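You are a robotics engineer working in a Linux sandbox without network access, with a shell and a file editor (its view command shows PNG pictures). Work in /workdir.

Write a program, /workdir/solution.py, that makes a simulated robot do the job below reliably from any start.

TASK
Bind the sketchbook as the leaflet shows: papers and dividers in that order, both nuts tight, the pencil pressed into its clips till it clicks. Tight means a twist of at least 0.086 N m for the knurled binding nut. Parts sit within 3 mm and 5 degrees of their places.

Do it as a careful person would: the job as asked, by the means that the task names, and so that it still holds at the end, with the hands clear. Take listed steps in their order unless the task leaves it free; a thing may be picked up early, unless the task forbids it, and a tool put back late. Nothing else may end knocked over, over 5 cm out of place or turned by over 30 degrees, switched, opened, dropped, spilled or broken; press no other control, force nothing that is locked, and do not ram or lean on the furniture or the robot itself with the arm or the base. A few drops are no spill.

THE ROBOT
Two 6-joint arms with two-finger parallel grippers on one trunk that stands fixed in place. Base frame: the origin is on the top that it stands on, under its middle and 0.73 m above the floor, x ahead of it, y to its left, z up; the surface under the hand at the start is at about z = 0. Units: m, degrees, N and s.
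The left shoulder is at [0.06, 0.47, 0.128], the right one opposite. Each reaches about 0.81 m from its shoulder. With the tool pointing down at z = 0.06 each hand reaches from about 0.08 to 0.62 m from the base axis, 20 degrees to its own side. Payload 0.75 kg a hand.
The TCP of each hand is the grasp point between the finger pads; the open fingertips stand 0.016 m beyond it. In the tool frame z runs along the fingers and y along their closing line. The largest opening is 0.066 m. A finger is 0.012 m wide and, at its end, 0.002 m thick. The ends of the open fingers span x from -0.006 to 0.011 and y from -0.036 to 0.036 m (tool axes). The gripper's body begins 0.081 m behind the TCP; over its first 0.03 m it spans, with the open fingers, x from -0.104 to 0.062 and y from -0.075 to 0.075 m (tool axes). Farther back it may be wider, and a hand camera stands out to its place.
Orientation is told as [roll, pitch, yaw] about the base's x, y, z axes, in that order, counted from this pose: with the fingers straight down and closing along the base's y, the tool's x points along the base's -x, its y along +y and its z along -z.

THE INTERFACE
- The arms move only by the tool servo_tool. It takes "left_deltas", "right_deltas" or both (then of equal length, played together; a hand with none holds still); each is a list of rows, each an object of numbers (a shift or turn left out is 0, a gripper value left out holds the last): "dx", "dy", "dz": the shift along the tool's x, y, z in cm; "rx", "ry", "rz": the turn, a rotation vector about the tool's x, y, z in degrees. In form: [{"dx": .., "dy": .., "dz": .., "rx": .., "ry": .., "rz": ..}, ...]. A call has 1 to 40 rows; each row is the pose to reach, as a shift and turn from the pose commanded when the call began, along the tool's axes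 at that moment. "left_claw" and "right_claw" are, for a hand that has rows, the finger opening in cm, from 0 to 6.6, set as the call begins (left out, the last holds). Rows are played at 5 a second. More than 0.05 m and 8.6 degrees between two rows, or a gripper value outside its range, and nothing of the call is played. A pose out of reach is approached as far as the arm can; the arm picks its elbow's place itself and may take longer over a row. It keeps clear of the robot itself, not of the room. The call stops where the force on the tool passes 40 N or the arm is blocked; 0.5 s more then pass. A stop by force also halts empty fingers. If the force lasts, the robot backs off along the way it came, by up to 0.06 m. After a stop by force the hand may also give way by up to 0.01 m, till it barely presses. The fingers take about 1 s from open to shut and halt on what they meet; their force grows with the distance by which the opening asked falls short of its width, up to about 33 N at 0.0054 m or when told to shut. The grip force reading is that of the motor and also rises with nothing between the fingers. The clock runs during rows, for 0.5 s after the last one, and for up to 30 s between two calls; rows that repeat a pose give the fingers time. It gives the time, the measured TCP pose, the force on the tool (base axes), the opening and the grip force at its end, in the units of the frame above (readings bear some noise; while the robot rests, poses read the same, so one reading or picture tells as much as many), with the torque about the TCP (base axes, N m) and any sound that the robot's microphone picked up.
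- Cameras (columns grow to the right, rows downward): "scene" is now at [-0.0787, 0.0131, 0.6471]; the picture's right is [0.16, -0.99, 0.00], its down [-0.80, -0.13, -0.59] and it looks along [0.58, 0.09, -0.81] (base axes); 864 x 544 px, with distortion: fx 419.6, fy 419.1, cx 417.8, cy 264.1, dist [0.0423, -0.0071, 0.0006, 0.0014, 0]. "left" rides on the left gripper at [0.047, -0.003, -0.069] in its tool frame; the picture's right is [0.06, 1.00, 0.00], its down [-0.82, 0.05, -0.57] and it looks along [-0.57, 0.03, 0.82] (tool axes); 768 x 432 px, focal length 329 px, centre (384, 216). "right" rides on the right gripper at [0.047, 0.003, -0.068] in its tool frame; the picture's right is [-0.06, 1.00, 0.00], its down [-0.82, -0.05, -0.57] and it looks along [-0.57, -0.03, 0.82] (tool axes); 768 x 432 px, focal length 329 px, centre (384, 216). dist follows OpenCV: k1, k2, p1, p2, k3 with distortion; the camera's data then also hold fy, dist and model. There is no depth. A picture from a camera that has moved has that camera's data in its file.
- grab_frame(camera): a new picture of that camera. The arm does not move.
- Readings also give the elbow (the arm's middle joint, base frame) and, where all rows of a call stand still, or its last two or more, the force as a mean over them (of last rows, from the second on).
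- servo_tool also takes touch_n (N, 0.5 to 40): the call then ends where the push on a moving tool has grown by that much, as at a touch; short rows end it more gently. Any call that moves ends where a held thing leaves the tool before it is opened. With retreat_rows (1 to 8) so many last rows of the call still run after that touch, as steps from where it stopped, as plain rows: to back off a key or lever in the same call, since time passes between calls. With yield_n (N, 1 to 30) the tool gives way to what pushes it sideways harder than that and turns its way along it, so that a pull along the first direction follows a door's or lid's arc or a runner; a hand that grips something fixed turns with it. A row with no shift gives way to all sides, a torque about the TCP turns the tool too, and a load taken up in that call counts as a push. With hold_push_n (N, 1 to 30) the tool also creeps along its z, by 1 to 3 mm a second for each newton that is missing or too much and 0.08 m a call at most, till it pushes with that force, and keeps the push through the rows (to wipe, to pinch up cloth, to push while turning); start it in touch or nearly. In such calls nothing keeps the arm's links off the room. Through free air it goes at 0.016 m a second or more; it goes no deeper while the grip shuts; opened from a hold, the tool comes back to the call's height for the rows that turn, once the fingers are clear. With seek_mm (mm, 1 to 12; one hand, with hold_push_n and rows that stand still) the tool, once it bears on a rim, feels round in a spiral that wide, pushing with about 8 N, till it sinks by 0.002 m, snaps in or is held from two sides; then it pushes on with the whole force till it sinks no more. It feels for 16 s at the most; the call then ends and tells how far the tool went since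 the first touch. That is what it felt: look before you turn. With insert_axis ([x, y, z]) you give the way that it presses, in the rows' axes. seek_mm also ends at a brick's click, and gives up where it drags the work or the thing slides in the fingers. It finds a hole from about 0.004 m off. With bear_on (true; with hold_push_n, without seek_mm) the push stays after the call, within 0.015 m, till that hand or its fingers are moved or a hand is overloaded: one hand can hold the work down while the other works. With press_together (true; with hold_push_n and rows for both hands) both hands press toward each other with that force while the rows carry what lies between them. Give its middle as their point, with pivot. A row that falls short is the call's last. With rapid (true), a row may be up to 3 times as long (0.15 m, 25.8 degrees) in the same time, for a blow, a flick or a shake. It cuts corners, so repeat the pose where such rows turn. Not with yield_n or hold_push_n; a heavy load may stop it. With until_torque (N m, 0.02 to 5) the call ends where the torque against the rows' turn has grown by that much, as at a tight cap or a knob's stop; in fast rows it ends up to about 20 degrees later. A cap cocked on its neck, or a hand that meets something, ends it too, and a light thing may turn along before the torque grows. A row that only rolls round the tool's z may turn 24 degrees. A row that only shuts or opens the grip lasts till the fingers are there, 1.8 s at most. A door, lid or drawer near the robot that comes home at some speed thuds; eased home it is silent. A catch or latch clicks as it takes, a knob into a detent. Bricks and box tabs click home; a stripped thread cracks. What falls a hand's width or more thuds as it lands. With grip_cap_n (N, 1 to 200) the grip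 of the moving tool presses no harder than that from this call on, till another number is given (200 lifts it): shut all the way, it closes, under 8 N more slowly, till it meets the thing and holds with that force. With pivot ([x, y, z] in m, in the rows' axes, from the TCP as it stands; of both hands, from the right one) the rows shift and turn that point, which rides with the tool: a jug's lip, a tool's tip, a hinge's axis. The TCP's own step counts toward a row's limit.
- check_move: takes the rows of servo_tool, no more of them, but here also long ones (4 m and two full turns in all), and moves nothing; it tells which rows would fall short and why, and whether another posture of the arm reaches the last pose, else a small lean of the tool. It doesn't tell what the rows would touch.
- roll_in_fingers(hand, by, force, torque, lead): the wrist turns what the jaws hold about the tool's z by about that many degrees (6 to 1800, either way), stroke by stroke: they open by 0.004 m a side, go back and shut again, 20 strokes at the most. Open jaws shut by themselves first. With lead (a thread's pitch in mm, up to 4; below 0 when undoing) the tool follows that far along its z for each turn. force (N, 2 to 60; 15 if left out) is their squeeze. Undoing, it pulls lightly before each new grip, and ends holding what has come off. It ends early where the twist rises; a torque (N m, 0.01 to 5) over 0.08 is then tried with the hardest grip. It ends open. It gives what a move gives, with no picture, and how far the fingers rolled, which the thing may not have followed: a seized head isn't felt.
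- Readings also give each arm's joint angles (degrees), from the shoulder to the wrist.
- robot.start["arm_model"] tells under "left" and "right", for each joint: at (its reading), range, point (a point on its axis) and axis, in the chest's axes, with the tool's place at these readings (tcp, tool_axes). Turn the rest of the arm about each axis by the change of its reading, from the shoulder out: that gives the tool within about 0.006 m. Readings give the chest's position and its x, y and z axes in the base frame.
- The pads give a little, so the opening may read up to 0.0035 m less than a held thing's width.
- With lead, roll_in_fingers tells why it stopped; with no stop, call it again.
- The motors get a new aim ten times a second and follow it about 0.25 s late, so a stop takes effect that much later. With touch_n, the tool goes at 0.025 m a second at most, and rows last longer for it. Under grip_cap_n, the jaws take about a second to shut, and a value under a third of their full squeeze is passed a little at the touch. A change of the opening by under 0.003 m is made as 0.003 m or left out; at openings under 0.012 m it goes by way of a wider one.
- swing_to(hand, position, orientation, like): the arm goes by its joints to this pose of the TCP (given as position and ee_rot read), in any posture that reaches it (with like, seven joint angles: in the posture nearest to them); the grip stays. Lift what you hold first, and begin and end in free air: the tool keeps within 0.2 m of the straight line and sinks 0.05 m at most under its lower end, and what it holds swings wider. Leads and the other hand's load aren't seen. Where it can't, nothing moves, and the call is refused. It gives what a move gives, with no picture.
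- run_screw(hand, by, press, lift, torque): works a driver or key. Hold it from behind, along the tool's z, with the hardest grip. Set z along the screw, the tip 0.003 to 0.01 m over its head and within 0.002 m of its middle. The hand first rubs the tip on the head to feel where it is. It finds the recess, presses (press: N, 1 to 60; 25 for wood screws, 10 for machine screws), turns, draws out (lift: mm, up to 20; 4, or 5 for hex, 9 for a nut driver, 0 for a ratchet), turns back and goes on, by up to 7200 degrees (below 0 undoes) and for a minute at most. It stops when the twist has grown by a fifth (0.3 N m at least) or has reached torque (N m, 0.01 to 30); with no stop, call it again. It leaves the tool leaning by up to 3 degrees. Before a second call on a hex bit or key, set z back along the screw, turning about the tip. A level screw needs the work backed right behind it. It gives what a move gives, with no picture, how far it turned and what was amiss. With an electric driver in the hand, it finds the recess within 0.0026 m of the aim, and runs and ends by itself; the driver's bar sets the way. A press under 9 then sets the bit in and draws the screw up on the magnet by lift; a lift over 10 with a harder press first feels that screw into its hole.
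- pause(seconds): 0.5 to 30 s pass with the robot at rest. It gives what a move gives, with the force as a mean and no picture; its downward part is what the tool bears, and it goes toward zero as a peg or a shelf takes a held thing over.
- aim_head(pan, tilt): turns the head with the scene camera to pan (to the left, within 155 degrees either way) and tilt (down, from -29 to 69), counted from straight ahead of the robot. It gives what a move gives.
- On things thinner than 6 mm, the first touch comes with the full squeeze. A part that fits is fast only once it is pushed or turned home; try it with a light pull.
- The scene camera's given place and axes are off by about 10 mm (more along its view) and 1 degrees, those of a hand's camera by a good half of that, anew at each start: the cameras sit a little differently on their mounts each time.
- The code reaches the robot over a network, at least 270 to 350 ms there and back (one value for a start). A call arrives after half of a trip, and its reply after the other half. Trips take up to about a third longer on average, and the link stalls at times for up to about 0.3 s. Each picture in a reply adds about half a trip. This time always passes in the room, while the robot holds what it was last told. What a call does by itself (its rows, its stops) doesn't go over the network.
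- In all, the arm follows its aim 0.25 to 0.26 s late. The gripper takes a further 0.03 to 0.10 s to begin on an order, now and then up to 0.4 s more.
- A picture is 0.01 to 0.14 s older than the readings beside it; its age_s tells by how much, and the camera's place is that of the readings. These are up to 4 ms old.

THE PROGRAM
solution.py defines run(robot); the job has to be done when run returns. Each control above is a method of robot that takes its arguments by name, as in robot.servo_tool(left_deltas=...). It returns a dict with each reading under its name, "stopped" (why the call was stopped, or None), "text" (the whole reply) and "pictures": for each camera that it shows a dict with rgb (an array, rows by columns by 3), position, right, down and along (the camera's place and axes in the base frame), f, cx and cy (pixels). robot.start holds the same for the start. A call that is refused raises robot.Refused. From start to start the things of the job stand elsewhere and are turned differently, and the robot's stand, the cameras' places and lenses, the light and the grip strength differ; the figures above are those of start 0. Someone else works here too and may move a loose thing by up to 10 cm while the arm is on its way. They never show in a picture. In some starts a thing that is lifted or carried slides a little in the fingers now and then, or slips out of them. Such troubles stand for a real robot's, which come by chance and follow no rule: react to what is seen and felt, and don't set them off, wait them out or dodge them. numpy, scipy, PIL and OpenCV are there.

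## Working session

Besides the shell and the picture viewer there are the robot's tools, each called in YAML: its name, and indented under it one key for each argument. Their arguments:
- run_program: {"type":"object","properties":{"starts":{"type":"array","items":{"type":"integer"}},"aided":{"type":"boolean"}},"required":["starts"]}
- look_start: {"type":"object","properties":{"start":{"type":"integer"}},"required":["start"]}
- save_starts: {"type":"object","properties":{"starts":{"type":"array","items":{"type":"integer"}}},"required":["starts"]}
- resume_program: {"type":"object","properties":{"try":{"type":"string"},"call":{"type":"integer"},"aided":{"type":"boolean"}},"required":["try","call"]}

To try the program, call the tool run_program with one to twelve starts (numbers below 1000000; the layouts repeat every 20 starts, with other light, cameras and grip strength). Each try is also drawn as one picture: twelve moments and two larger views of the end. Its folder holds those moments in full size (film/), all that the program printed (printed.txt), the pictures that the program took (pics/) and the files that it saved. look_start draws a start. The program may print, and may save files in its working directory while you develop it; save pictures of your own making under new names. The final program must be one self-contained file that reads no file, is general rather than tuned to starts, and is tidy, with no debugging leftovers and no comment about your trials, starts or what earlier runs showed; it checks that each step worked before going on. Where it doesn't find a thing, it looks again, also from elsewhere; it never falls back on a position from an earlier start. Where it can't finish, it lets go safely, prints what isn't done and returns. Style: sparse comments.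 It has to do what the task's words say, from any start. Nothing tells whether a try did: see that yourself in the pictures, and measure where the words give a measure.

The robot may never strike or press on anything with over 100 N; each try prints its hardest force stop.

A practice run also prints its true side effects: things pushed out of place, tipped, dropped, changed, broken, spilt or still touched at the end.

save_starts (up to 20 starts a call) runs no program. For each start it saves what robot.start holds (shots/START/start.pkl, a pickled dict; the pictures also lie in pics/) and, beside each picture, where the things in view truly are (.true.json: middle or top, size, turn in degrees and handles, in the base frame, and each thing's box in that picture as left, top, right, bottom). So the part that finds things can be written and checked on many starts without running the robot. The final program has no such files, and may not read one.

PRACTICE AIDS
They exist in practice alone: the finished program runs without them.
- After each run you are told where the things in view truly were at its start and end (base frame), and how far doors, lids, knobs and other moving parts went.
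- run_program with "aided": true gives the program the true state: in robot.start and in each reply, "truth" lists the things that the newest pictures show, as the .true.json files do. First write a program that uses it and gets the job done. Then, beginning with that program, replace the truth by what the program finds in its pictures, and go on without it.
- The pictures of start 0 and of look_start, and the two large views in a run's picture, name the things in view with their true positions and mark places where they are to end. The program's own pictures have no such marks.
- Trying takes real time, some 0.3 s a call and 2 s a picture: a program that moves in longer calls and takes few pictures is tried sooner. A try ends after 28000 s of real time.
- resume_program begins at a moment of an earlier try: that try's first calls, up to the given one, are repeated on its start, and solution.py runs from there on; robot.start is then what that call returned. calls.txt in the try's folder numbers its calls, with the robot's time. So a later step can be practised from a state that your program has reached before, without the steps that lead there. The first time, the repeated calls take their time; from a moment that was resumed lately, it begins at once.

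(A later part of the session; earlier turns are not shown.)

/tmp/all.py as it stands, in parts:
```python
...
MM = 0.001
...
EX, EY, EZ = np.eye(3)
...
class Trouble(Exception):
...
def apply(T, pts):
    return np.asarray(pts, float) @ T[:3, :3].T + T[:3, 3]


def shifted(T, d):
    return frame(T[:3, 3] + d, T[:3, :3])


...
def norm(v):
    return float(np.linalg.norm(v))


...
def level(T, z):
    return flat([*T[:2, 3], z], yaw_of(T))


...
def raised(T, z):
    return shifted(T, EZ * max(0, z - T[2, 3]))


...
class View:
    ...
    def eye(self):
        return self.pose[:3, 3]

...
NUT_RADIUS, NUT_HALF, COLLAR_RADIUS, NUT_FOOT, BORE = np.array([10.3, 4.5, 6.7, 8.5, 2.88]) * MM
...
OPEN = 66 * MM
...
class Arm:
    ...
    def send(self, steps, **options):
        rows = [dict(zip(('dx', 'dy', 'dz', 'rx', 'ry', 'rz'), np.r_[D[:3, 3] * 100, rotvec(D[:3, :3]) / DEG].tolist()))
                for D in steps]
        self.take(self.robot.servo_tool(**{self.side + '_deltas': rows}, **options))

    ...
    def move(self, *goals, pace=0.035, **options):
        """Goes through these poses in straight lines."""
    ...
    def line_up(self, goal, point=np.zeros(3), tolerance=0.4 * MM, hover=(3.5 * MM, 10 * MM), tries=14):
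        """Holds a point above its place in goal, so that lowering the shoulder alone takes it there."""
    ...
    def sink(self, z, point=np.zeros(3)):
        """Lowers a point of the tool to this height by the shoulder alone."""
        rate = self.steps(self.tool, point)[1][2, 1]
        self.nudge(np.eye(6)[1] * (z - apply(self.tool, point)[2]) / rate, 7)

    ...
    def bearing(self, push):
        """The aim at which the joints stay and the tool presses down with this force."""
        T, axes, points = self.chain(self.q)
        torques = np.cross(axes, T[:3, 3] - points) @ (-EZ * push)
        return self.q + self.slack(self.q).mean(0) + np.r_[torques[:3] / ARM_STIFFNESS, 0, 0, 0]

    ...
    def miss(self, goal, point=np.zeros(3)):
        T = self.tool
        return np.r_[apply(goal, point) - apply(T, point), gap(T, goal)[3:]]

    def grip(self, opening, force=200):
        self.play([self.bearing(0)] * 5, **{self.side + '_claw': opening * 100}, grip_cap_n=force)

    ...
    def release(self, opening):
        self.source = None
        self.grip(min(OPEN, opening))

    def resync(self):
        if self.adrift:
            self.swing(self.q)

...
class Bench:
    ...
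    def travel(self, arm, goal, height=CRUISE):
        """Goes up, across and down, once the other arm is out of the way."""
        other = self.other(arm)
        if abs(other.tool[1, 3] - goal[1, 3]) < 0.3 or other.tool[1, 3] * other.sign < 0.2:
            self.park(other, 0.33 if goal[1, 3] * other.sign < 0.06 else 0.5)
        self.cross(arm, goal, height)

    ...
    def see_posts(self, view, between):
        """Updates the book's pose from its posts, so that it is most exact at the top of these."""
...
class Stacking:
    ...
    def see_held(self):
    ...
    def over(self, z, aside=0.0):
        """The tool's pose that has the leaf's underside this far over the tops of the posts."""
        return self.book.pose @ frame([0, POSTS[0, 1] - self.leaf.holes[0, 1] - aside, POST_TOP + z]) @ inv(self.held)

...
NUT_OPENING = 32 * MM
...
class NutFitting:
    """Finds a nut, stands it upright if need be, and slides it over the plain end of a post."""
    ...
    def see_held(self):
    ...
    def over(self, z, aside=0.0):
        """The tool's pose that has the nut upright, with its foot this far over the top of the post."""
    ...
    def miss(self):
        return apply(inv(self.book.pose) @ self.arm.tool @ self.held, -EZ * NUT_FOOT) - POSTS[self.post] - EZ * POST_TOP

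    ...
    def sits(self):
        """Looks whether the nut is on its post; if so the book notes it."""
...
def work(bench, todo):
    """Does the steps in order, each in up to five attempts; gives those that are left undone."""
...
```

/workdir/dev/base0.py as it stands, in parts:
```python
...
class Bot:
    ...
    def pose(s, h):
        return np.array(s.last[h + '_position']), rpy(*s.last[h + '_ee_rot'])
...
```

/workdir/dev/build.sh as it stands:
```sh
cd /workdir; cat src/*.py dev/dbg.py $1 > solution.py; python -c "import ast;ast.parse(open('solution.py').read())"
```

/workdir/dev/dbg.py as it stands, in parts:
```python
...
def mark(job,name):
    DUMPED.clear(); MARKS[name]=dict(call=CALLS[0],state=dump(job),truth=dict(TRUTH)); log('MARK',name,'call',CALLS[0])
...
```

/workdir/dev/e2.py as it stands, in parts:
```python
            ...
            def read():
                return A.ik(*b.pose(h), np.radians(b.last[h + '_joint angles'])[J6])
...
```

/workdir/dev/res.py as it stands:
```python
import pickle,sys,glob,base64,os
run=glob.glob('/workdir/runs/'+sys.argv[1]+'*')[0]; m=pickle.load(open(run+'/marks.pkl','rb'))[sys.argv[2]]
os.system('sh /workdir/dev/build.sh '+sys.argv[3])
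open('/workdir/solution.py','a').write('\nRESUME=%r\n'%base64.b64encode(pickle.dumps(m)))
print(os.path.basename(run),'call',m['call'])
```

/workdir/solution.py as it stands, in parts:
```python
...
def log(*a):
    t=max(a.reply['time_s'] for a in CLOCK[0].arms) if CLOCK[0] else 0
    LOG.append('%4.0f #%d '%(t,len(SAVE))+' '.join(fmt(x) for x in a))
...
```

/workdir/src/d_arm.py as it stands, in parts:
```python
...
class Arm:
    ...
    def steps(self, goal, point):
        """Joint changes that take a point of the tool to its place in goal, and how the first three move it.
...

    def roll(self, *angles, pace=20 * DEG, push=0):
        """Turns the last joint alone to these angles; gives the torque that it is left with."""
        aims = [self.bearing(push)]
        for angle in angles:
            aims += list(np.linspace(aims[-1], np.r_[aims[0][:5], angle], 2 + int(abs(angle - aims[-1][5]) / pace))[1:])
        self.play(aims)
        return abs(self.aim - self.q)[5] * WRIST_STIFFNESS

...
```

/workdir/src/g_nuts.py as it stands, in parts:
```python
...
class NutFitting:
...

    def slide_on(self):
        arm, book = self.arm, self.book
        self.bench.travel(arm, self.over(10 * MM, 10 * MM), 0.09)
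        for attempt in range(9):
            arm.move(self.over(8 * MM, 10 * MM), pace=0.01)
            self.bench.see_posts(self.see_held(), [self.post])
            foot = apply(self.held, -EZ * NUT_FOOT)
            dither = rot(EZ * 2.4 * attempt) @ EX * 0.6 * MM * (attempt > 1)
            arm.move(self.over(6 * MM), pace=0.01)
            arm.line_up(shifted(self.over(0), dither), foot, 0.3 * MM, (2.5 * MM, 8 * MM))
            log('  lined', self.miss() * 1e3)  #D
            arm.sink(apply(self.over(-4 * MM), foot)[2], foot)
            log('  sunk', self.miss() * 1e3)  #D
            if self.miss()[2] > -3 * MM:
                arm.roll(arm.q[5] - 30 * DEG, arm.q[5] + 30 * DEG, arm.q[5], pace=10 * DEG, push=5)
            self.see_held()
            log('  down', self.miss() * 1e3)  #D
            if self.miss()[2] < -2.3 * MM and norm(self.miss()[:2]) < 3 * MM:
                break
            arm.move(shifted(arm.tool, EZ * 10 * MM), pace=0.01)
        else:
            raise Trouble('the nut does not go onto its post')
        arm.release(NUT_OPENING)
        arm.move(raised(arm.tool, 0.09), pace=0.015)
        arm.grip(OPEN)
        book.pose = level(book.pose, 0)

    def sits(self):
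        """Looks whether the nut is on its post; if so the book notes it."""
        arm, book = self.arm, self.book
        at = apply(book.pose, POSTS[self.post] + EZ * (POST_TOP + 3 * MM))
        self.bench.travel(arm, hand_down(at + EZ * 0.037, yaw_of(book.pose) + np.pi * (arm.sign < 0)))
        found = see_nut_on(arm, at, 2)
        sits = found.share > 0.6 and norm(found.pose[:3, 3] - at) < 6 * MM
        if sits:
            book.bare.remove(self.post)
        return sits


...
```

View /workdir/v/a.png

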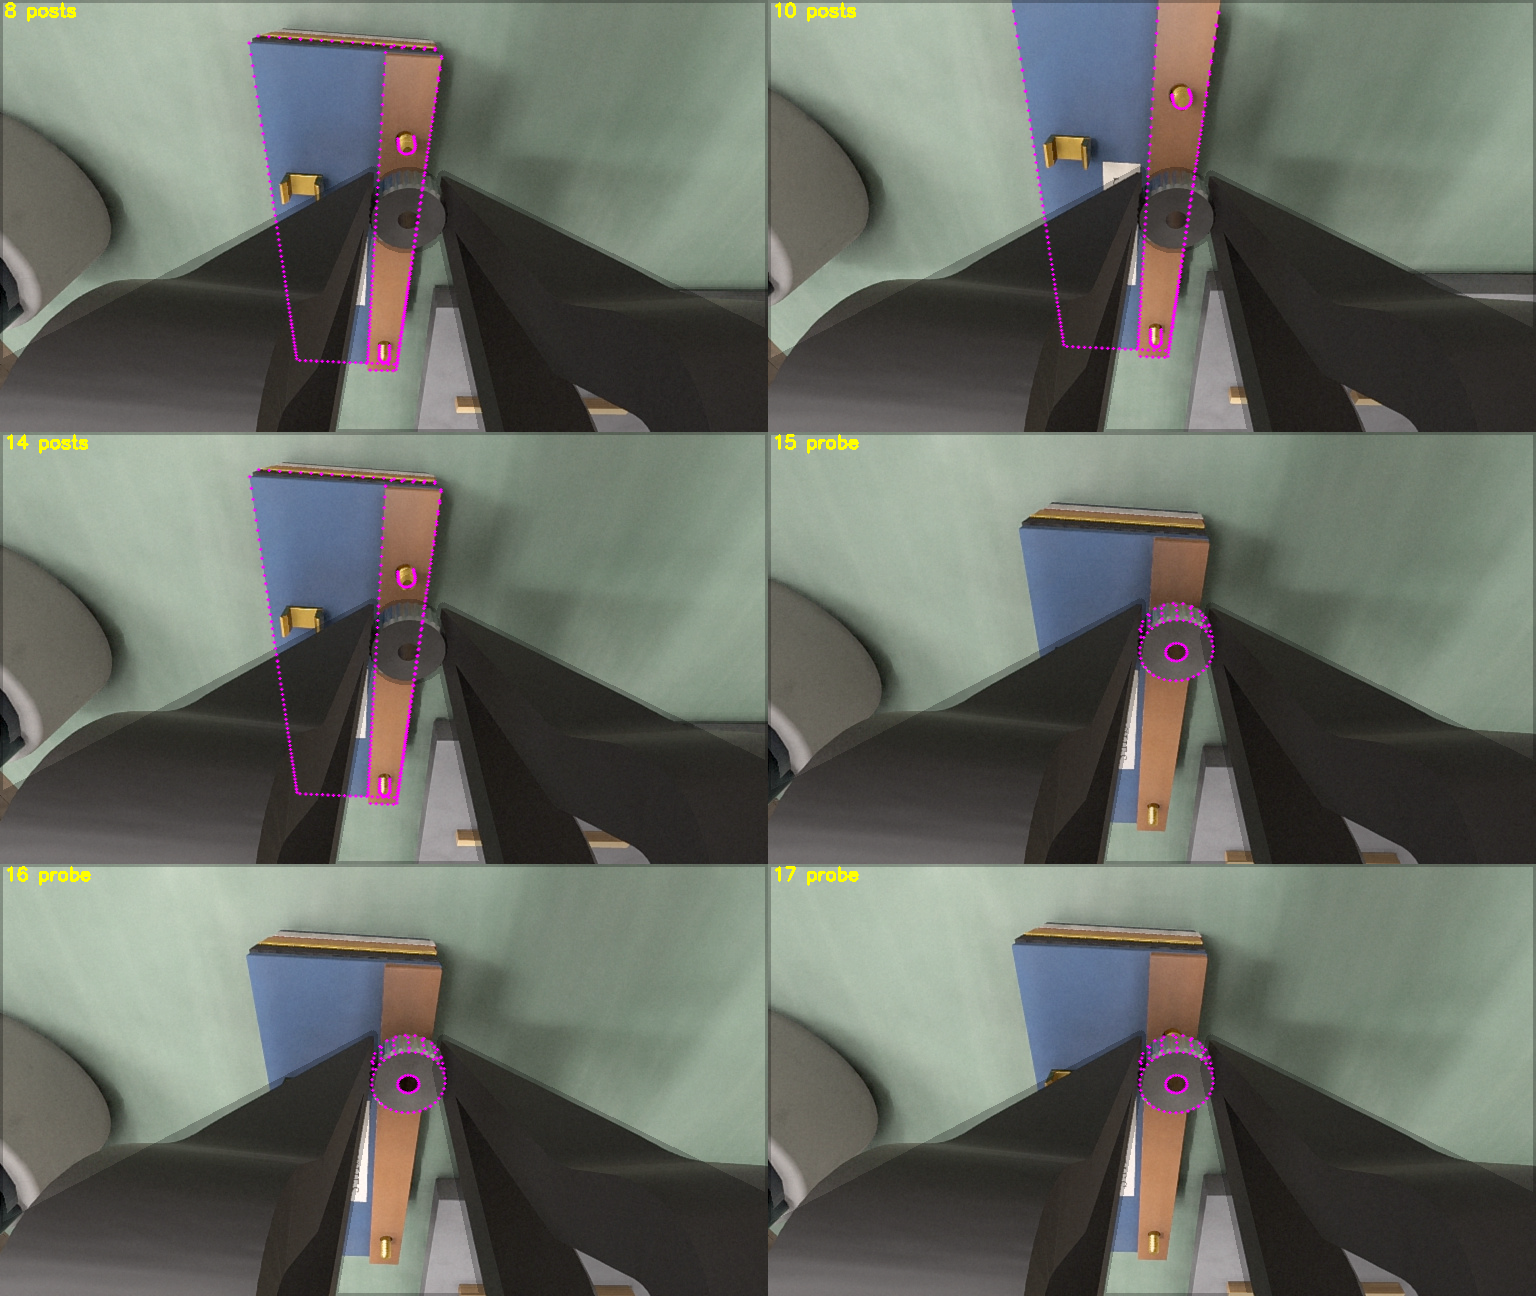

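```bash
cd /workdir && cat > dev/x8.py <<'E'
def resumed(bench):
    s=NutFitting(bench,0); s.arm=arm=bench.left; s.held=bench.held; book=bench.book
    for dx,dy,mm,push in [(0,0,4,8),(-1,1,4,8),(3,0,4,8),(0,0,3,4),(1.3,-2.5,4,4),(0,1.5,4,12)]:
        book.pose=level(book.pose,0)
        arm.move(s.over(8*MM,10*MM),pace=0.01); bench.see_posts(s.see_held(),[0])
        foot=apply(s.held,-EZ*NUT_FOOT)
        d=book.pose[:3,:3]@np.array([dx,dy,0])*MM
        arm.move(shifted(s.over(5*MM),d),pace=0.01)
        arm.line_up(shifted(s.over(0),d),foot,0.3*MM,(2.5*MM,8*MM),5)
        arm.sink(apply(s.over(-2.5*MM),foot)[2],foot)
        a=s.miss(); t=arm.reply['time_s']
        arm.send([np.eye(4)]*3,hold_push_n=push,seek_mm=mm)
        log('seek',dx,dy,mm,push,a*1e3,s.miss()*1e3,np.array(arm.reply['left_force']),arm.reply['time_s']-t,arm.reply['stopped'],'|',list(arm.reply)[-8:],'|',arm.reply['text'][-420:].replace('\n',' / '))
        arm.aim,arm.adrift=arm.bearing(0),True
        s.see_held(); log(s.miss()*1e3)
        arm.move(shifted(arm.tool,EZ*22*MM),pace=0.01); arm.resync()
    arm.move(s.over(8*MM,10*MM),pace=0.01); bench.see_posts(s.see_held(),[0])
E
python dev/res.py 029 held dev/x8.py
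```

```text
029_start1 call 279
```

resume_program:
  try: "029_start1"
  call: 279
  aided: true

```text
start 1: the program crashed; ended at 583 s after 11 calls; force stops 0; side effects: book nut0 is still touched; picture: runs/030_start1/film.png
truly, at the start (base frame, m): back cover middle [0.324, 0.071, 0.025], turned -86.0 degrees; white paper block middle [0.342, 0.359, 0.03], turned -92.0 degrees; red divider card middle [0.361, -0.192, 0.027], turned -87.0 degrees; brown paper block middle [0.429, 0.355, 0.03], turned -92.0 degrees; yellow divider card middle [0.274, -0.196, 0.027], turned -87.0 degrees; black paper block middle [0.255, 0.362, 0.03], turned -92.0 degrees; front cover middle [0.448, -0.189, 0.033], turned -87.0 degrees; walnut spine strip middle [0.356, -0.068, 0.028], turned 3.0 degrees; knurled binding nut middle [0.238, 0.238, 0.025], turned -92.0 degrees; knurled binding nut middle [0.426, 0.196, 0.009], turned 52.0 degrees; orange pocket pencil middle [0.398, 0.232, 0.029], turned -2.0 degrees; cover parts board middle [0.366, -0.163, 0.016], turned -87.0 degrees; paper parts board middle [0.347, 0.329, 0.016], turned -92.0 degrees; leaflet middle [0.619, 0.09, 0.133], turned -90.0 degrees
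truly, at the end (base frame, m): back cover middle [0.176, 0.0, 0.034], turned -91.0 degrees; white paper block middle [0.177, 0.002, 0.017], turned -91.0 degrees; red divider card middle [0.177, -0.002, 0.022], turned -91.0 degrees; brown paper block middle [0.176, 0.001, 0.027], turned -91.0 degrees; yellow divider card middle [0.176, -0.003, 0.032], turned -91.0 degrees; black paper block middle [0.176, 0.0, 0.037], turned -91.0 degrees; front cover middle [0.176, -0.002, 0.047], turned -91.0 degrees; walnut spine strip middle [0.196, -0.002, 0.047], turned 89.0 degrees; knurled binding nut middle [0.197, 0.051, 0.066], turned -127.0 degrees; knurled binding nut middle [0.426, 0.196, 0.009], turned 52.0 degrees; orange pocket pencil middle [0.398, 0.232, 0.029], turned -2.0 degrees; cover parts board middle [0.366, -0.163, 0.016], turned -87.0 degrees; paper parts board middle [0.347, 0.329, 0.016], turned -92.0 degrees; leaflet middle [0.619, 0.09, 0.133], turned -90.0 degrees
Traceback (most recent call last):
  File "solution.py", line 1777, in run
    resumed(job)
    ~~~~~~~^^^^^
  File "solution.py", line 1787, in resumed
    arm.move(s.over(8*MM,10*MM),pace=0.01); bench.see_posts(s.see_held(),[0])
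                                            ~~~~~~~~~~~~~~~^^^^^^^^^^^^^^^^^^
  File "solution.py", line 1035, in see_posts
    check(max(scores[k] for k in between) > 0.25, 'the posts are not where they were')
    ~~~~~^^^^^^^^^^^^^^^^^^^^^^^^^^^^^^^^^^^^^^^^^^^^^^^^^^^^^^^^^^^^^^^^^^^^^^^^^^^^^
  File "solution.py", line 101, in check
    raise Trouble(otherwise)
<run_path>.Trouble: the posts are not where they were
```

```bash
cd /workdir; cut -c1-750 runs/030_start1/log.txt
```

```text
 562 #0   nut held 0.98 [0.25 0.13 9.57] 1.42
 562 #1   posts [0.87 0.70] 0.88 [0.45 2.59 0.94 -0.41 -0.30 0.00]
 577 #2 seek 0 0 4 8 [0.04 0.33 -0.97] [3.24 1.40 -8.98] [-0.70 4.70 -1.10] 8.30 stopped in row 3 (left hand): it sank and bears again, or is held from two sides; the commanded pose is now the measured one | ["left joints allow a turn about the tool's z of", 'the left tool went since the first touch', 'chest position', 'chest axes', 'head pan, tilt', 'stopped in row 3 (left hand)', 'truth', 'pictures'] | _elbow: [0.0549, -0.4731, 0.4341] / left joints allow a turn about the tool's z of: [150.0, -190.0] / the left tool went since the first touch: [0.0006, -0.0013, -0.0066] / chest position: [0.0001, 0.0, 0.128] / chest axes: [[1.0, 0.0, 0.0], [0.0, 1.0, 0.0], [0.0, 0.0, 1.0]] / head pan, tilt: [0.1, 55.0] / stopped in row 3 (left hand): it s
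 577 #2   nut held 0.98 [-0.84 0.37 9.19] 3.06
 577 #3 [4.52 1.69 -8.59]
 582 #3   nut held 1.00 [-0.77 0.32 9.03] 4.64
 582 #4   posts [0.00 0.56] 0.49 [-0.91 -10.7 0.69 -0.21 -0.05 0.03]
Traceback (most recent call last):
  File "solution.py", line 1777, in run
    resumed(job)
    ~~~~~~~^^^^^
  File "solution.py", line 1787, in resumed
    arm.move(s.over(8*MM,10*MM),pace=0.01); bench.see_posts(s.see_held(),[0])
                                            ~~~~~~~~~~~~~~~^^^^^^^^^^^^^^^^^^
  File "solution.py", line 1035, in see_posts
    check(max(scores[k] for k in between) > 0.25, 'the posts are not where they were')
    ~~~~~^^^^^^^^^^^^^^^^^^^^^^^^^^^^^^^^^^^^^^^^^^^^^^^^^^^^^^^^^^^^^^^^^^^^^^^^^^^^^
  File "solution.py", line 101, in check
    raise Trouble(otherwise)
<run_path>.Trouble: the posts are not where they were
```

```bash
cd /workdir && cat > dev/x8.py <<'E'
def resumed(bench):
    s=NutFitting(bench,0); s.arm=arm=bench.left; s.held=bench.held; book=bench.book
    for dx,dy,mm,push in [(1.3,5.5,3,8),(-1.3,1,4,5)]:
        book.pose=level(book.pose,0)
        arm.move(s.over(8*MM,10*MM),pace=0.01); bench.see_posts(s.see_held(),[0])
        foot=apply(s.held,-EZ*NUT_FOOT)
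        d=book.pose[:3,:3]@np.array([dx,dy,0])*MM
        arm.move(shifted(s.over(5*MM),d),pace=0.01)
        arm.line_up(shifted(s.over(0),d),foot,0.3*MM,(2.5*MM,8*MM),5)
        arm.sink(apply(s.over(-4*MM),foot)[2],foot)
        for k in range(2):
            a=s.miss(); t=arm.reply['time_s']
            arm.send([np.eye(4)]*3,hold_push_n=push,seek_mm=mm)
            log('seek',dx,dy,mm,push,a*1e3,s.miss()*1e3,np.array(arm.reply['left_force']),arm.reply['time_s']-t,arm.reply['stopped'],'|',arm.reply.get('the left tool went since the first touch'))
            arm.aim,arm.adrift=arm.bearing(0),True
            if s.miss()[2]>-4*MM: break
        s.see_held(); log(s.miss()*1e3)
        if s.miss()[2]<-4*MM: break
        arm.move(shifted(arm.tool,EZ*22*MM),pace=0.01); arm.resync()
    arm.release(NUT_OPENING); arm.move(raised(arm.tool,0.11),pace=0.015); arm.resync(); arm.grip(OPEN); log(s.sits())
E
python dev/res.py 029 held dev/x8.py
```

```text
029_start1 call 279
```

resume_program:
  try: "029_start1"
  call: 279
  aided: true

```text
start 1: the program crashed; ended at 593 s after 7 calls; force stops 0; side effects: book front is still touched; book nut0 is still touched; picture: runs/031_start1/film.png
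truly, at the start (base frame, m): back cover middle [0.324, 0.071, 0.025], turned -86.0 degrees; white paper block middle [0.342, 0.359, 0.03], turned -92.0 degrees; red divider card middle [0.361, -0.192, 0.027], turned -87.0 degrees; brown paper block middle [0.429, 0.355, 0.03], turned -92.0 degrees; yellow divider card middle [0.274, -0.196, 0.027], turned -87.0 degrees; black paper block middle [0.255, 0.362, 0.03], turned -92.0 degrees; front cover middle [0.448, -0.189, 0.033], turned -87.0 degrees; walnut spine strip middle [0.356, -0.068, 0.028], turned 3.0 degrees; knurled binding nut middle [0.238, 0.238, 0.025], turned -92.0 degrees; knurled binding nut middle [0.426, 0.196, 0.009], turned 52.0 degrees; orange pocket pencil middle [0.398, 0.232, 0.029], turned -2.0 degrees; cover parts board middle [0.366, -0.163, 0.016], turned -87.0 degrees; paper parts board middle [0.347, 0.329, 0.016], turned -92.0 degrees; leaflet middle [0.619, 0.09, 0.133], turned -90.0 degrees
truly, at the end (base frame, m): back cover middle [0.175, 0.001, 0.025], turned -89.0 degrees; white paper block middle [0.175, 0.001, 0.008], turned -89.0 degrees; red divider card middle [0.176, -0.003, 0.013], turned -89.0 degrees; brown paper block middle [0.175, 0.001, 0.018], turned -89.0 degrees; yellow divider card middle [0.174, -0.003, 0.023], turned -89.0 degrees; black paper block middle [0.174, 0.001, 0.028], turned -89.0 degrees; front cover middle [0.175, 0.001, 0.039], turned -89.0 degrees; walnut spine strip middle [0.194, 0.002, 0.038], turned 91.0 degrees; knurled binding nut middle [0.193, 0.068, 0.052], turned -134.0 degrees; knurled binding nut middle [0.426, 0.196, 0.009], turned 52.0 degrees; orange pocket pencil middle [0.398, 0.232, 0.029], turned -2.0 degrees; cover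 parts board middle [0.366, -0.163, 0.016], turned -87.0 degrees; paper parts board middle [0.347, 0.329, 0.016], turned -92.0 degrees; leaflet middle [0.619, 0.09, 0.133], turned -90.0 degrees
Traceback (most recent call last):
  File "solution.py", line 1777, in run
    resumed(job)
    ~~~~~~~^^^^^
  File "solution.py", line 1799, in resumed
    s.see_held(); log(s.miss()*1e3)
    ~~~~~~~~~~^^
  File "solution.py", line 1391, in see_held
    check(abs(arm.opening - 2 * NUT_RADIUS) < 3 * MM and found.share > 0.4, 'the nut is not in the fingers')
    ~~~~~^^^^^^^^^^^^^^^^^^^^^^^^^^^^^^^^^^^^^^^^^^^^^^^^^^^^^^^^^^^^^^^^^^^^^^^^^^^^^^^^^^^^^^^^^^^^^^^^^^^
  File "solution.py", line 101, in check
    raise Trouble(otherwise)
<run_path>.Trouble: the nut is not in the fingers
```

```bash
cd /workdir; cut -c1-350 runs/031_start1/log.txt
```

```text
 562 #0   nut held 1.00 [0.24 0.12 9.59] 1.43
 562 #1   posts [0.93 0.66] 0.88 [0.49 2.54 0.92 -0.37 -0.36 0.01]
 574 #2 seek 1.30 5.50 3 8 [0.74 6.08 -1.42] [-6.00 5.03 -10.0] [-0.60 5.20 -1.80] 7.50 stopped in row 3 (left hand): it sank and bears again, or is held from two sides; the commanded pose is now the measured one | [-0.00 0.01 -0.01]
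 592 #2 seek 1.30 5.50 3 8 [-6.00 5.03 -10.0] [-9.42 -3.38 -16.3] [0.40 -7.20 11.4] 17.90 None | [-0.01 0.01 -0.01]
 592 #2   nut held 0.53 [1.06 1.53 9.66] 15.28
Traceback (most recent call last):
  File "solution.py", line 1777, in run
    resumed(job)
    ~~~~~~~^^^^^
  File "solution.py", line 1799, in resumed
    s.see_held(); log(s.miss()*1e3)
    ~~~~~~~~~~^^
  File "solution.py", line 1391, in see_held
    check(abs(arm.opening - 2 * NUT_RADIUS) < 3 * MM and found.share > 0.4, 'the nut is not in the fingers')
    ~~~~~^^^^^^^^^^^^^^^^^^^^^^^^^^^^^^^^^^^^^^^^^^^^^^^^^^^^^^^^^^^^^^^^^^^^^^^^^^^^^^^^^^^^^^^^^^^^^^^^^^^
  File "solution.py", line 101, in check
    raise Trouble(otherwise)
<run_path>.Trouble: the nut is not in the fingers
```

```bash
cd /workdir && python - <<'E'
p='src/g_nuts.py'; s=open(p).read()
a=s.index("    def slide_on(self):"); b=s.index("    def sits(self):")
s=s[:a]+'''    def slide_on(self):
        """Sets the nut on the post and feels for the bore. Once it has sunk to the thread it can't be lifted off."""
        arm, book = self.arm, self.book
        self.bench.travel(arm, self.over(10 * MM, 10 * MM), 0.09)
        for _ in range(4):
            arm.move(self.over(8 * MM, 10 * MM), pace=0.01)
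            self.bench.see_posts(self.see_held(), [self.post])
            foot = apply(self.held, -EZ * NUT_FOOT)
            arm.move(self.over(6 * MM), pace=0.01)
            arm.line_up(self.over(0), foot, 0.4 * MM, (2.5 * MM, 8 * MM), 6)
            arm.sink(apply(self.over(-5 * MM), foot)[2], foot)
            log('  sunk', self.miss() * 1e3)  #D
            sank = self.miss()[2] < -4.5 * MM or arm.seek()
            log('  down', sank, self.miss() * 1e3, arm.reply['stopped'])  #D
            if sank and self.miss()[2] < -2.5 * MM and norm(self.miss()[:2]) < 6 * MM:
                break
            arm.move(raised(arm.tool, 0.085), pace=0.01)
            arm.resync()
            book.pose = level(book.pose, 0)
        else:
            raise Trouble('the nut does not go onto its post')
        arm.release(NUT_OPENING)
        arm.move(raised(arm.tool, 0.1), pace=0.015)
        arm.resync()
        arm.grip(OPEN)
        book.pose = level(book.pose, 0)

'''+s[b:]
open(p,'w').write(s)
p='src/d_arm.py'; s=open(p).read()
s=s.replace('''    def roll(self, *angles''','''    def seek(self):
        """Feels round for a hole under what the hand bears on; gives whether it sank."""
        self.send([np.eye(4)] * 3, hold_push_n=5, seek_mm=4)
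        self.aim, self.adrift = self.bearing(0), True
        return 'sank' in (self.reply['stopped'] or '')

    def roll(self, *angles''')
open(p,'w').write(s)
E
cat > dev/x8.py <<'E'
def resumed(bench):
    s=NutFitting(bench,0); s.arm=arm=bench.left; s.held=bench.held
    s.slide_on(); log(s.sits()); mark(bench,'n0')
    work(bench,steps(bench)[9:])
E
python dev/res.py 029 held dev/x8.py
```

```text
029_start1 call 279
```

resume_program:
  try: "029_start1"
  call: 279
  aided: true

```text
start 1: the program ran to its end; ended at 2279 s after 726 calls; force stops 0; side effects: none; picture: runs/032_start1/film.png
truly, at the start (base frame, m): back cover middle [0.324, 0.071, 0.025], turned -86.0 degrees; white paper block middle [0.342, 0.359, 0.03], turned -92.0 degrees; red divider card middle [0.361, -0.192, 0.027], turned -87.0 degrees; brown paper block middle [0.429, 0.355, 0.03], turned -92.0 degrees; yellow divider card middle [0.274, -0.196, 0.027], turned -87.0 degrees; black paper block middle [0.255, 0.362, 0.03], turned -92.0 degrees; front cover middle [0.448, -0.189, 0.033], turned -87.0 degrees; walnut spine strip middle [0.356, -0.068, 0.028], turned 3.0 degrees; knurled binding nut middle [0.238, 0.238, 0.025], turned -92.0 degrees; knurled binding nut middle [0.426, 0.196, 0.009], turned 52.0 degrees; orange pocket pencil middle [0.398, 0.232, 0.029], turned -2.0 degrees; cover parts board middle [0.366, -0.163, 0.016], turned -87.0 degrees; paper parts board middle [0.347, 0.329, 0.016], turned -92.0 degrees; leaflet middle [0.619, 0.09, 0.133], turned -90.0 degrees
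truly, at the end (base frame, m): back cover middle [0.2, -0.011, 0.025], turned -99.0 degrees; white paper block middle [0.2, -0.011, 0.008], turned -99.0 degrees; red divider card middle [0.199, -0.015, 0.013], turned -99.0 degrees; brown paper block middle [0.2, -0.011, 0.018], turned -99.0 degrees; yellow divider card middle [0.199, -0.015, 0.023], turned -99.0 degrees; black paper block middle [0.2, -0.011, 0.028], turned -99.0 degrees; front cover middle [0.2, -0.011, 0.038], turned -99.0 degrees; walnut spine strip middle [0.219, -0.014, 0.038], turned 81.0 degrees; knurled binding nut middle [0.228, 0.041, 0.046], turned 46.0 degrees; knurled binding nut middle [0.21, -0.068, 0.046], turned -6.0 degrees; orange pocket pencil middle [0.18, -0.037, 0.042], turned -95.0 degrees; cover parts board middle [0.366, -0.163, 0.016], turned -87.0 degrees; paper parts board middle [0.347, 0.329, 0.016], turned -92.0 degrees; leaflet middle [0.619, 0.09, 0.133], turned -90.0 degrees
tightening the left nut: the left arm was stopped: stopped in row 10 (left hand): the held thing left the tool; the commanded pose is now the measured one
tightening the left nut: the left arm was stopped: stopped in row 11 (left hand): the held thing left the tool; the commanded pose is now the measured one
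tightening the right nut: the fingers missed the book
tightening the right nut: the right arm was stopped: stopped in row 24 (right hand): the held thing left the tool; the commanded pose is now the measured one
clipping the pencil in: the fingers missed the pencil
clipping the pencil in: the fingers missed the pencil
clipping the pencil in: the fingers missed the pencil
clipping the pencil in: the fingers missed the pencil
clipping the pencil in: the fingers missed the pencil
```

```bash
cd /workdir; cut -c1-200 runs/032_start1/log.txt | head -170
```

```text
 564 #0   nut held 0.98 [0.25 0.14 9.56] 1.51
 564 #1   posts [0.89 0.72] 0.83 [0.34 1.21 0.78 -0.15 0.05 0.06]
 572 #2   sunk [-0.69 0.16 -1.34]
 575 #2   down True [-0.08 0.20 -6.84] stopped in row 3 (left hand): it sank and bears again, or is held from two sides; the commanded pose is now the measured one
 584 #2   nut on 0.58 0.83 [189.0 52.3 52.8]
 584 #3 True
 584 #3 MARK n0 call 293
 609 #7 sightings 0.50[428.3 182.3 10.9] 0.47[422.4 183.3 8.50] 0.44[418.0 184.1 28.9] 0.42[182.9 -4.90 10.9] 0.41[449.6 201.0 28.3] 0.41[184.9 -52.1 10.3] 0.40[565.8 276.7 10.9] 0.40[462.0 213.2 10.3
 618 #7   inspect 0.32 [421.7 186.7 10.9] 51.50 -90.00
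 625 #8   inspect 0.40 [422.4 186.7 10.9] 51.50 -90.00
 637 #9   inspect 0.36 [422.4 186.7 10.9] 51.50 -90.00
 654 #10   inspect 0.43 [422.4 186.7 10.9] 51.50 -90.00
 654 #11   grip [-90.0 25.0] 0.96 0.00
 668 #11   take 0.54 0.86 [-0.31 0.51 -0.19 0.09 -0.06 -4.55]
 680 #12   at [0.09 0.44 0.76 0.21 -0.32 -0.43]
 682 #12   seized nut 19.60 33.00
 700 #12   turned 25.00 -26.50 51.50 [0.65 2.20 -0.98 0.54 -0.23 -0.10]
 716 #14   inspect 0.78 [118.9 196.7 8.50] 0.00 0.00
 723 #15   inspect 0.77 [119.6 196.0 8.50] 0.00 0.00
 723 #16   grip [-75.0 0.00] 0.00 0.00
 730 #16   take 0.66 0.82 [-0.11 -0.21 -0.11 0.04 0.03 -0.81]
 745 #17   at [-0.34 0.44 -0.12 0.30 0.04 -0.31]
 747 #17   seized nut 19.50 32.70
 760 #17   nut held 1.00 [0.55 -0.00 10.7] 0.69
 760 #18   posts [0.00 0.98] 0.99 [-0.25 1.53 -0.12 0.19 -0.46 0.18]
 773 #19   sunk [-1.30 -0.64 -0.14]
 775 #19   down True [-0.14 0.12 -5.63] stopped in row 3 (left hand): it sank and bears again, or is held from two sides; the commanded pose is now the measured one
 784 #19   nut on 0.63 0.82 [186.9 -56.8 53.4]
 784 #20 MARK fitting the right nut call 368
 795 #21 book 0.75 0.81 [0.79 -4.38 1.63 -0.32 -0.10 -0.12] [0.52 0.25 0.02 -0.39 3.54 -3.38]
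 812 #21   holder [1.98 1.65 -0.15 0.41 0.56 -0.09] 55.80
 823 #21   nut on 0.60 0.88 [189.4 53.4 52.3]
 841 #22     twist 0.09 19.30 [0.30 0.48 -0.92] None
 850 #22     twist 0.12 19.30 [0.20 0.47 -1.01] None
 854 #22   nut on 0.67 0.93 [188.3 53.9 52.6]
 861 #23     twist 0.12 19.30 [0.63 0.44 0.20] None
 870 #23     twist 0.08 19.30 [0.53 0.43 -0.49] None
 879 #23     twist 0.07 19.30 [0.13 0.33 -0.88] None
 884 #23   nut on 0.68 0.93 [187.8 54.0 51.8]
 889 #24     twist 0.05 19.30 [-0.65 0.82 -1.49] None
 900 #24     twist 0.10 19.30 [-0.48 0.72 0.23] None
 909 #24     twist 0.10 19.60 [-0.78 1.21 -0.06] None
 914 #24   nut on 0.65 0.95 [188.8 53.6 51.0]
 919 #25     twist 0.13 19.50 [-0.25 0.96 -0.76] None
 930 #25     twist 0.00 19.30 [-0.48 -0.03 0.87] None
 939 #25     twist 0.04 19.50 [-0.08 0.26 0.36] None
 943 #25   nut on 0.70 0.88 [188.9 54.0 50.3]
 949 #26     twist 0.10 19.50 [-0.29 0.96 -0.43] None
 958 #26     twist 0.09 19.60 [-0.89 1.37 -0.94] None
 969 #26     twist 0.05 19.50 [-0.43 0.57 0.69] None
 973 #26   nut on 0.69 0.95 [188.2 54.3 49.3]
 980 #27     twist 0.08 19.30 [-0.49 0.67 0.31] None
 990 #27     twist 0.05 19.50 [-0.48 0.97 -0.19] None
1000 #27     twist 0.07 19.60 [-1.02 0.47 0.33] None
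1004 #27   nut on 0.69 0.97 [188.3 54.5 48.6]
1010 #28     twist 0.11 19.60 [-0.99 1.30 -0.58] None
1020 #28     twist 0.11 19.50 [-1.13 0.91 0.84] None
1031 #28     twist 0.16 19.50 [-1.52 1.30 0.04] None
1035 #28   nut on 0.70 1.00 [189.5 53.8 48.4]
1041 #29 STOP stopped in row 10 (left hand): the held thing left the tool; the commanded pose is now the measured one
1041 #29 PRINT tightening the left nut: the left arm was stopped: stopped in row 10 (left hand): the held thing left the tool; the commanded pose is now the measured one
1076 #30 book 0.72 0.87 [8.38 1.23 0.77 -0.58 -0.04 -4.64] [0.52 0.25 0.02 -0.39 3.54 -3.38]
1092 #30   holder [-0.39 1.11 0.35 0.25 -0.07 1.12] 56.30
1104 #30   nut on 0.63 0.80 [201.5 49.4 53.3]
1120 #31     twist 0.20 19.30 [-2.26 -1.24 0.76] None
1131 #31 STOP stopped in row 11 (left hand): the held thing left the tool; the commanded pose is now the measured one
1131 #31 PRINT tightening the left nut: the left arm was stopped: stopped in row 11 (left hand): the held thing left the tool; the commanded pose is now the measured one
1166 #32 book 0.73 0.85 [9.96 -1.45 1.09 -0.29 0.21 -4.73] [0.52 0.25 0.02 -0.39 3.54 -3.38]
1183 #32   holder [0.24 0.96 1.11 0.01 -0.47 1.75] 56.40
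1194 #32   nut on 0.62 0.85 [219.1 48.5 47.8]
1212 #33     twist 0.11 19.20 [-0.20 0.93 -0.53] None
1222 #33     twist 0.11 19.30 [-0.40 0.95 -0.95] None
1226 #33   nut on 0.67 0.95 [218.1 48.6 47.6]
1233 #34     twist 0.18 19.50 [0.47 -0.03 -0.24] None
1235 #34 MARK run0 call 556
1238 #34   nut on 0.65 0.97 [215.6 49.9 47.9]
1252 #35     twist 0.12 19.50 [-1.44 0.60 -0.72] None
1256 #35   nut on 0.65 0.95 [217.0 49.6 48.1]
1269 #36     twist 0.11 19.30 [-1.43 0.29 -2.04] None
1289 #36   tried the twist at the wrist rose to the torque asked for 0.00 31.60 [-2.28 -1.81 3.52 0.00 0.00 0.00]
1300 #36 MARK tightening the left nut call 577
1319 #37 book 0.71 0.67 [1.42 6.03 1.81 0.17 0.16 0.85] [0.21 -0.35 -0.25 1.34 0.75 -0.73]
1335 #37   holder [-4.52 8.22 -27.6 3.57 1.73 -0.05] 6.90
1335 #37 PRINT tightening the right nut: the fingers missed the book
1358 #38 book 0.76 0.73 [2.80 -10.3 1.85 0.79 -0.55 -1.23] [0.21 -0.35 -0.25 1.34 0.75 -0.73]
1374 #38   holder [-0.01 0.10 -0.25 0.02 -0.05 0.48] 55.90
1386 #38   nut on 0.68 0.85 [199.5 -72.9 50.7]
1404 #39     twist 0.05 19.80 [1.32 -0.28 -0.29] None
1415 #39     twist 0.00 19.60 [-1.99 1.98 1.01] None
1418 #39   nut on 0.71 0.95 [202.2 -71.6 51.4]
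1425 #40     twist 0.01 19.80 [1.03 0.06 0.52] None
1434 #40     twist 0.04 19.60 [0.83 0.40 1.25] None
1444 #40     twist 0.03 19.60 [-1.60 1.94 1.21] None
1448 #40   nut on 0.65 0.95 [203.1 -71.6 50.7]
1455 #41     twist 0.03 19.60 [0.01 0.72 1.67] None
1465 #41     twist 0.01 19.90 [-0.35 0.46 0.24] None
1474 #41     twist 0.05 19.60 [-1.44 1.51 1.86] None
1478 #41   nut on 0.58 0.93 [203.6 -71.3 50.7]
1485 #42     twist 0.04 19.90 [-0.85 0.68 0.51] None
1495 #42     twist 0.01 19.80 [0.59 2.46 2.10] None
1506 #42     twist 0.01 20.10 [0.44 1.68 1.94] None
1509 #42   nut on 0.58 0.85 [200.7 -70.9 51.1]
1516 #43     twist 0.01 20.10 [-0.94 -0.47 0.33] None
1527 #43     twist 0.01 20.30 [0.46 2.59 2.65] None
1537 #43     twist 0.03 20.30 [-2.31 2.32 2.05] None
1541 #43   nut on 0.58 0.82 [201.6 -70.7 50.5]
1548 #44     twist 0.10 20.40 [-1.68 0.49 2.29] None
1559 #44     twist 0.00 20.10 [-2.49 -0.19 1.62] None
1560 #44 MARK run1 call 691
1562 #44   nut on 0.64 0.93 [201.0 -69.5 49.9]
1574 #45     twist 0.05 20.30 [-1.72 1.38 0.93] None
1579 #45   nut on 0.63 0.92 [203.8 -70.5 49.3]
1589 #46 STOP stopped in row 24 (right hand): the held thing left the tool; the commanded pose is now the measured one
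1589 #46 PRINT tightening the right nut: the right arm was stopped: stopped in row 24 (right hand): the held thing left the tool; the commanded pose is now the measured one
1627 #47 book 0.77 0.79 [-1.23 -7.36 1.30 0.66 -0.33 -0.61] [0.21 -0.35 -0.25 1.34 0.75 -0.73]
1643 #47   holder [1.01 1.75 0.18 0.26 -0.37 -0.08] 55.90
1655 #47   nut on 0.67 0.83 [196.6 -77.2 52.6]
1671 #48     twist 0.03 19.60 [-0.48 0.56 -0.52] None
1681 #48     twist 0.10 19.50 [-1.15 0.49 -0.28] None
1686 #48   nut on 0.66 0.97 [197.2 -77.8 50.3]
1691 #49     twist 0.09 19.50 [-1.01 -0.04 -0.80] None
1701 #49     twist 0.05 19.30 [-0.66 -0.24 -0.56] None
1712 #49     twist 0.15 19.50 [0.35 -0.55 -0.05] None
1716 #49   nut on 0.66 0.95 [197.0 -78.0 49.0]
1721 #50     twist 0.04 19.60 [0.20 -0.51 -0.98] None
1732 #50     twist 0.24 19.50 [-0.13 -0.19 -0.66] None
1742 #50     twist 0.20 19.60 [0.41 -1.10 -1.19] None
1746 #50   nut on 0.71 0.95 [197.2 -77.3 47.9]
1753 #51     twist 0.23 19.60 [1.21 -0.04 -0.81] None
1764 #51     twist 0.18 19.60 [0.95 0.08 -1.03] None
1774 #51     twist 0.15 19.60 [1.12 -0.02 -0.73] None
1778 #51   nut on 0.69 0.93 [197.8 -77.0 47.6]
1786 #52     twist 0.16 19.60 [1.31 -0.23 -0.88] None
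1796 #52     twist 0.26 19.60 [0.63 -0.32 -1.25] None
1806 #52     twist 0.15 19.60 [0.22 -0.31 -1.02] None
1810 #52   nut on 0.67 0.93 [198.4 -76.8 47.6]
1818 #53     twist 0.16 19.60 [0.77 -0.21 -0.57] None
1826 #53     twist 0.19 19.60 [1.00 0.18 -1.71] None
1837 #53     twist 0.21 19.60 [0.85 -0.21 -1.63] None
1841 #53   nut on 0.68 0.92 [199.0 -76.6 47.7]
1848 #54     twist 0.23 19.60 [2.00 -0.79 -1.60] None
1858 #54     twist 0.19 19.60 [2.52 -0.69 -0.99] None
1869 #54     twist 0.20 19.60 [2.30 -1.18 -1.97] None
1873 #54   nut on 0.68 0.92 [198.3 -75.1 47.8]
1880 #55     twist 0.17 19.60 [1.58 -0.94 -1.95] None
1891 #55     twist 0.22 19.60 [1.96 -1.36 -2.23] None
1901 #55     twist 0.15 19.60 [2.26 -1.65 -1.78] None
1905 #55   nut on 0.70 0.95 [198.1 -74.0 47.4]
1912 #56     twist 0.20 19.60 [1.63 -0.02 -1.42] None
1923 #56     twist 0.25 19.60 [2.34 -0.12 -1.67] None
1925 #56 MARK run1 call 857
1927 #56   nut on 0.70 0.95 [198.2 -73.6 47.3]
1939 #57     twist 0.11 19.60 [1.87 -1.64 -1.53] None
1943 #57   nut on 0.72 0.97 [198.6 -73.3 47.2]
1955 #58     twist 0.20 19.80 [2.42 -0.87 -1.34] None
1981 #58   tried the twist at the wrist rose to the torque asked for 7.00 31.60 [0.42 0.68 2.28 0.00 0.00 0.00]
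1992 #58 MARK tightening the right nut call 877
2009 #59 book 0.75 0.70 [0.62 6.14 1.65 0.18 -0.23 -0.51] [0.21 -0.35 -0.25 1.34 0.75 -0.73]
2020 #59 leaflet 528.00
2020 #60 pencil 0.87 [398.7 235.8 25.0] -2.00
2028 #60   pencil 0.62 0.83 29.00 [393.3 224.3 29.1] [-0.00 0.05 -3.59]
2034 #61   along 0.95 [1.63 0.87 0.72 -0.00 0.01 0.59]
2046 #62   at [0.02 1.04 -0.44 0.46 -0.49 -0.54]
2047 #62   seized pencil 7.00 32.30
2053 #62   held 1.00 [-0.14 -0.03 -4.33 0.01 3.02 -1.22]
2053 #64 book 0.44 0.65 [-7.81 -33.7 0.35 0.39 0.16 -0.00] [0.21 -0.35 -0.25 1.34 0.75 -0.73]
2070 #64   laid [0.04 0.79 -2.67 -0.09 -0.17 0.09] , 0.43]
left joints allow a turn about the tool's z of: [150.0, -190.0]
chest position: [0.0001, 0.0, 0.128]
chest axes: [[1.0, 0.0, 0.0], [0.0, 1.0, 0.0], [0.0, 0.0, 1.0]]
```

```bash
cd /workdir; ls -la --time-style=full-iso runs/032_start1 | head -20; ls -la --time-style=full-iso solution.py; cut -c1-200 runs/032_start1/log.txt | tail -n +171 | grep -v "^chest\|^head\|^left j" | head -50
```

```text
total 14820
drwxr-xr-x  4 agent agent    4096 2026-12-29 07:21:25.341075534 +0000 .
drwxr-xr-x 46 agent agent    4096 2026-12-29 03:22:24.784551398 +0000 ..
-rw-r--r--  1 agent agent   23492 1970-01-01 00:00:00.000000000 +0000 calls.txt
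drwxr-xr-x  2 agent agent    4096 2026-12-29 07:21:25.277075531 +0000 film
-rw-r--r--  1 agent agent 1366611 1970-01-01 00:00:00.000000000 +0000 film.png
-rw-r--r--  1 agent agent   11927 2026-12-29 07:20:44.171722035 +0000 log.txt
-rw-r--r--  1 agent agent 4302266 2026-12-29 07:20:44.149872777 +0000 marks.pkl
drwxr-xr-x  2 agent agent    4096 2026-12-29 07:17:10.739123077 +0000 pics
-rw-r--r--  1 agent agent     792 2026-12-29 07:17:57.638679851 +0000 printed.txt
-rw-r--r--  1 agent agent  914449 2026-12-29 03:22:24.790913165 +0000 solution.py
-rw-r--r--  1 agent agent  629190 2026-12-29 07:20:44.161074029 +0000 trace.pkl
-rw-r--r--  1 agent agent 7893544 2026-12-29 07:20:44.167240466 +0000 views.pkl
-rw-r--r-- 1 agent agent 914449 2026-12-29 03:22:17.148551119 +0000 solution.py
2070 #65 MARK down call 908
2082 #66 book 0.72 0.52 [6.76 30.0 2.90 -3.26 -0.94 0.75] [0.21 -0.35 -0.25 1.34 0.75 -0.73]
2082 #66   on book 0.53 0.96 [35.2 -14.0 45.7] [0.13 -1.61 -0.45]
2088 #67   along 1.00 [2.33 6.49 0.46 0.12 -0.02 -0.09]
2103 #68   at [-0.16 1.74 -0.81 -0.19 -0.33 -0.11]
2105 #68   seized pencil 12.00 32.40
2105 #68 PRINT clipping the pencil in: the fingers missed the pencil
2125 #69 book 0.69 0.52 [-2.70 -0.23 5.82 -0.28 -0.22 0.86] [0.21 -0.35 -0.25 1.34 0.75 -0.73]
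2125 #69   on book 0.73 0.95 [33.0 -10.3 41.1] [0.11 2.34 0.59]
2131 #70   along 0.72 [-0.64 0.86 0.30 0.09 -0.02 -2.29]
2144 #71   at [-0.02 -0.63 0.24 0.22 -0.30 -0.13]
2146 #71   seized pencil 12.40 33.20
2146 #71 PRINT clipping the pencil in: the fingers missed the pencil
2166 #72 book 0.72 0.52 [-0.37 3.38 6.09 -0.20 -0.21 -0.14] [0.21 -0.35 -0.25 1.34 0.75 -0.73]
2166 #72   on book 0.70 0.94 [33.3 -10.4 41.0] [-0.04 2.53 2.42]
2172 #73   along 0.88 [-0.45 1.10 0.41 0.04 -0.01 -1.94]
2184 #74   at [0.41 0.48 0.10 -0.33 -0.32 -0.28]
2186 #74   seized pencil 12.30 33.10
2186 #74 PRINT clipping the pencil in: the fingers missed the pencil
2206 #75 book 0.69 0.52 [-0.35 0.26 6.28 -0.01 -0.25 -0.09] [0.21 -0.35 -0.25 1.34 0.75 -0.73]
2206 #75   on book 0.74 0.96 [32.2 -10.7 41.4] [0.02 2.47 5.31]
2212 #76   along 0.95 [-0.48 1.10 0.44 0.06 -0.01 -2.03]
2221 #77   at [-0.35 0.13 0.20 0.06 -0.19 0.11]
2223 #77   seized pencil 12.30 33.10
2223 #77 PRINT clipping the pencil in: the fingers missed the pencil
2243 #78 book 0.69 0.56 [-0.94 -0.38 6.32 -0.03 -0.48 -0.38] [0.21 -0.35 -0.25 1.34 0.75 -0.73]
2243 #78   on book 0.74 0.93 [32.1 -10.8 41.6] [-0.04 2.67 5.59]
2249 #79   along 0.94 [-0.33 2.31 0.45 0.07 -0.01 -2.18]
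2263 #80   at [-0.37 -0.32 1.29 -0.45 -0.13 -0.23]
2265 #80   seized pencil 10.90 33.00
2265 #80 PRINT clipping the pencil in: the fingers missed the pencil
```

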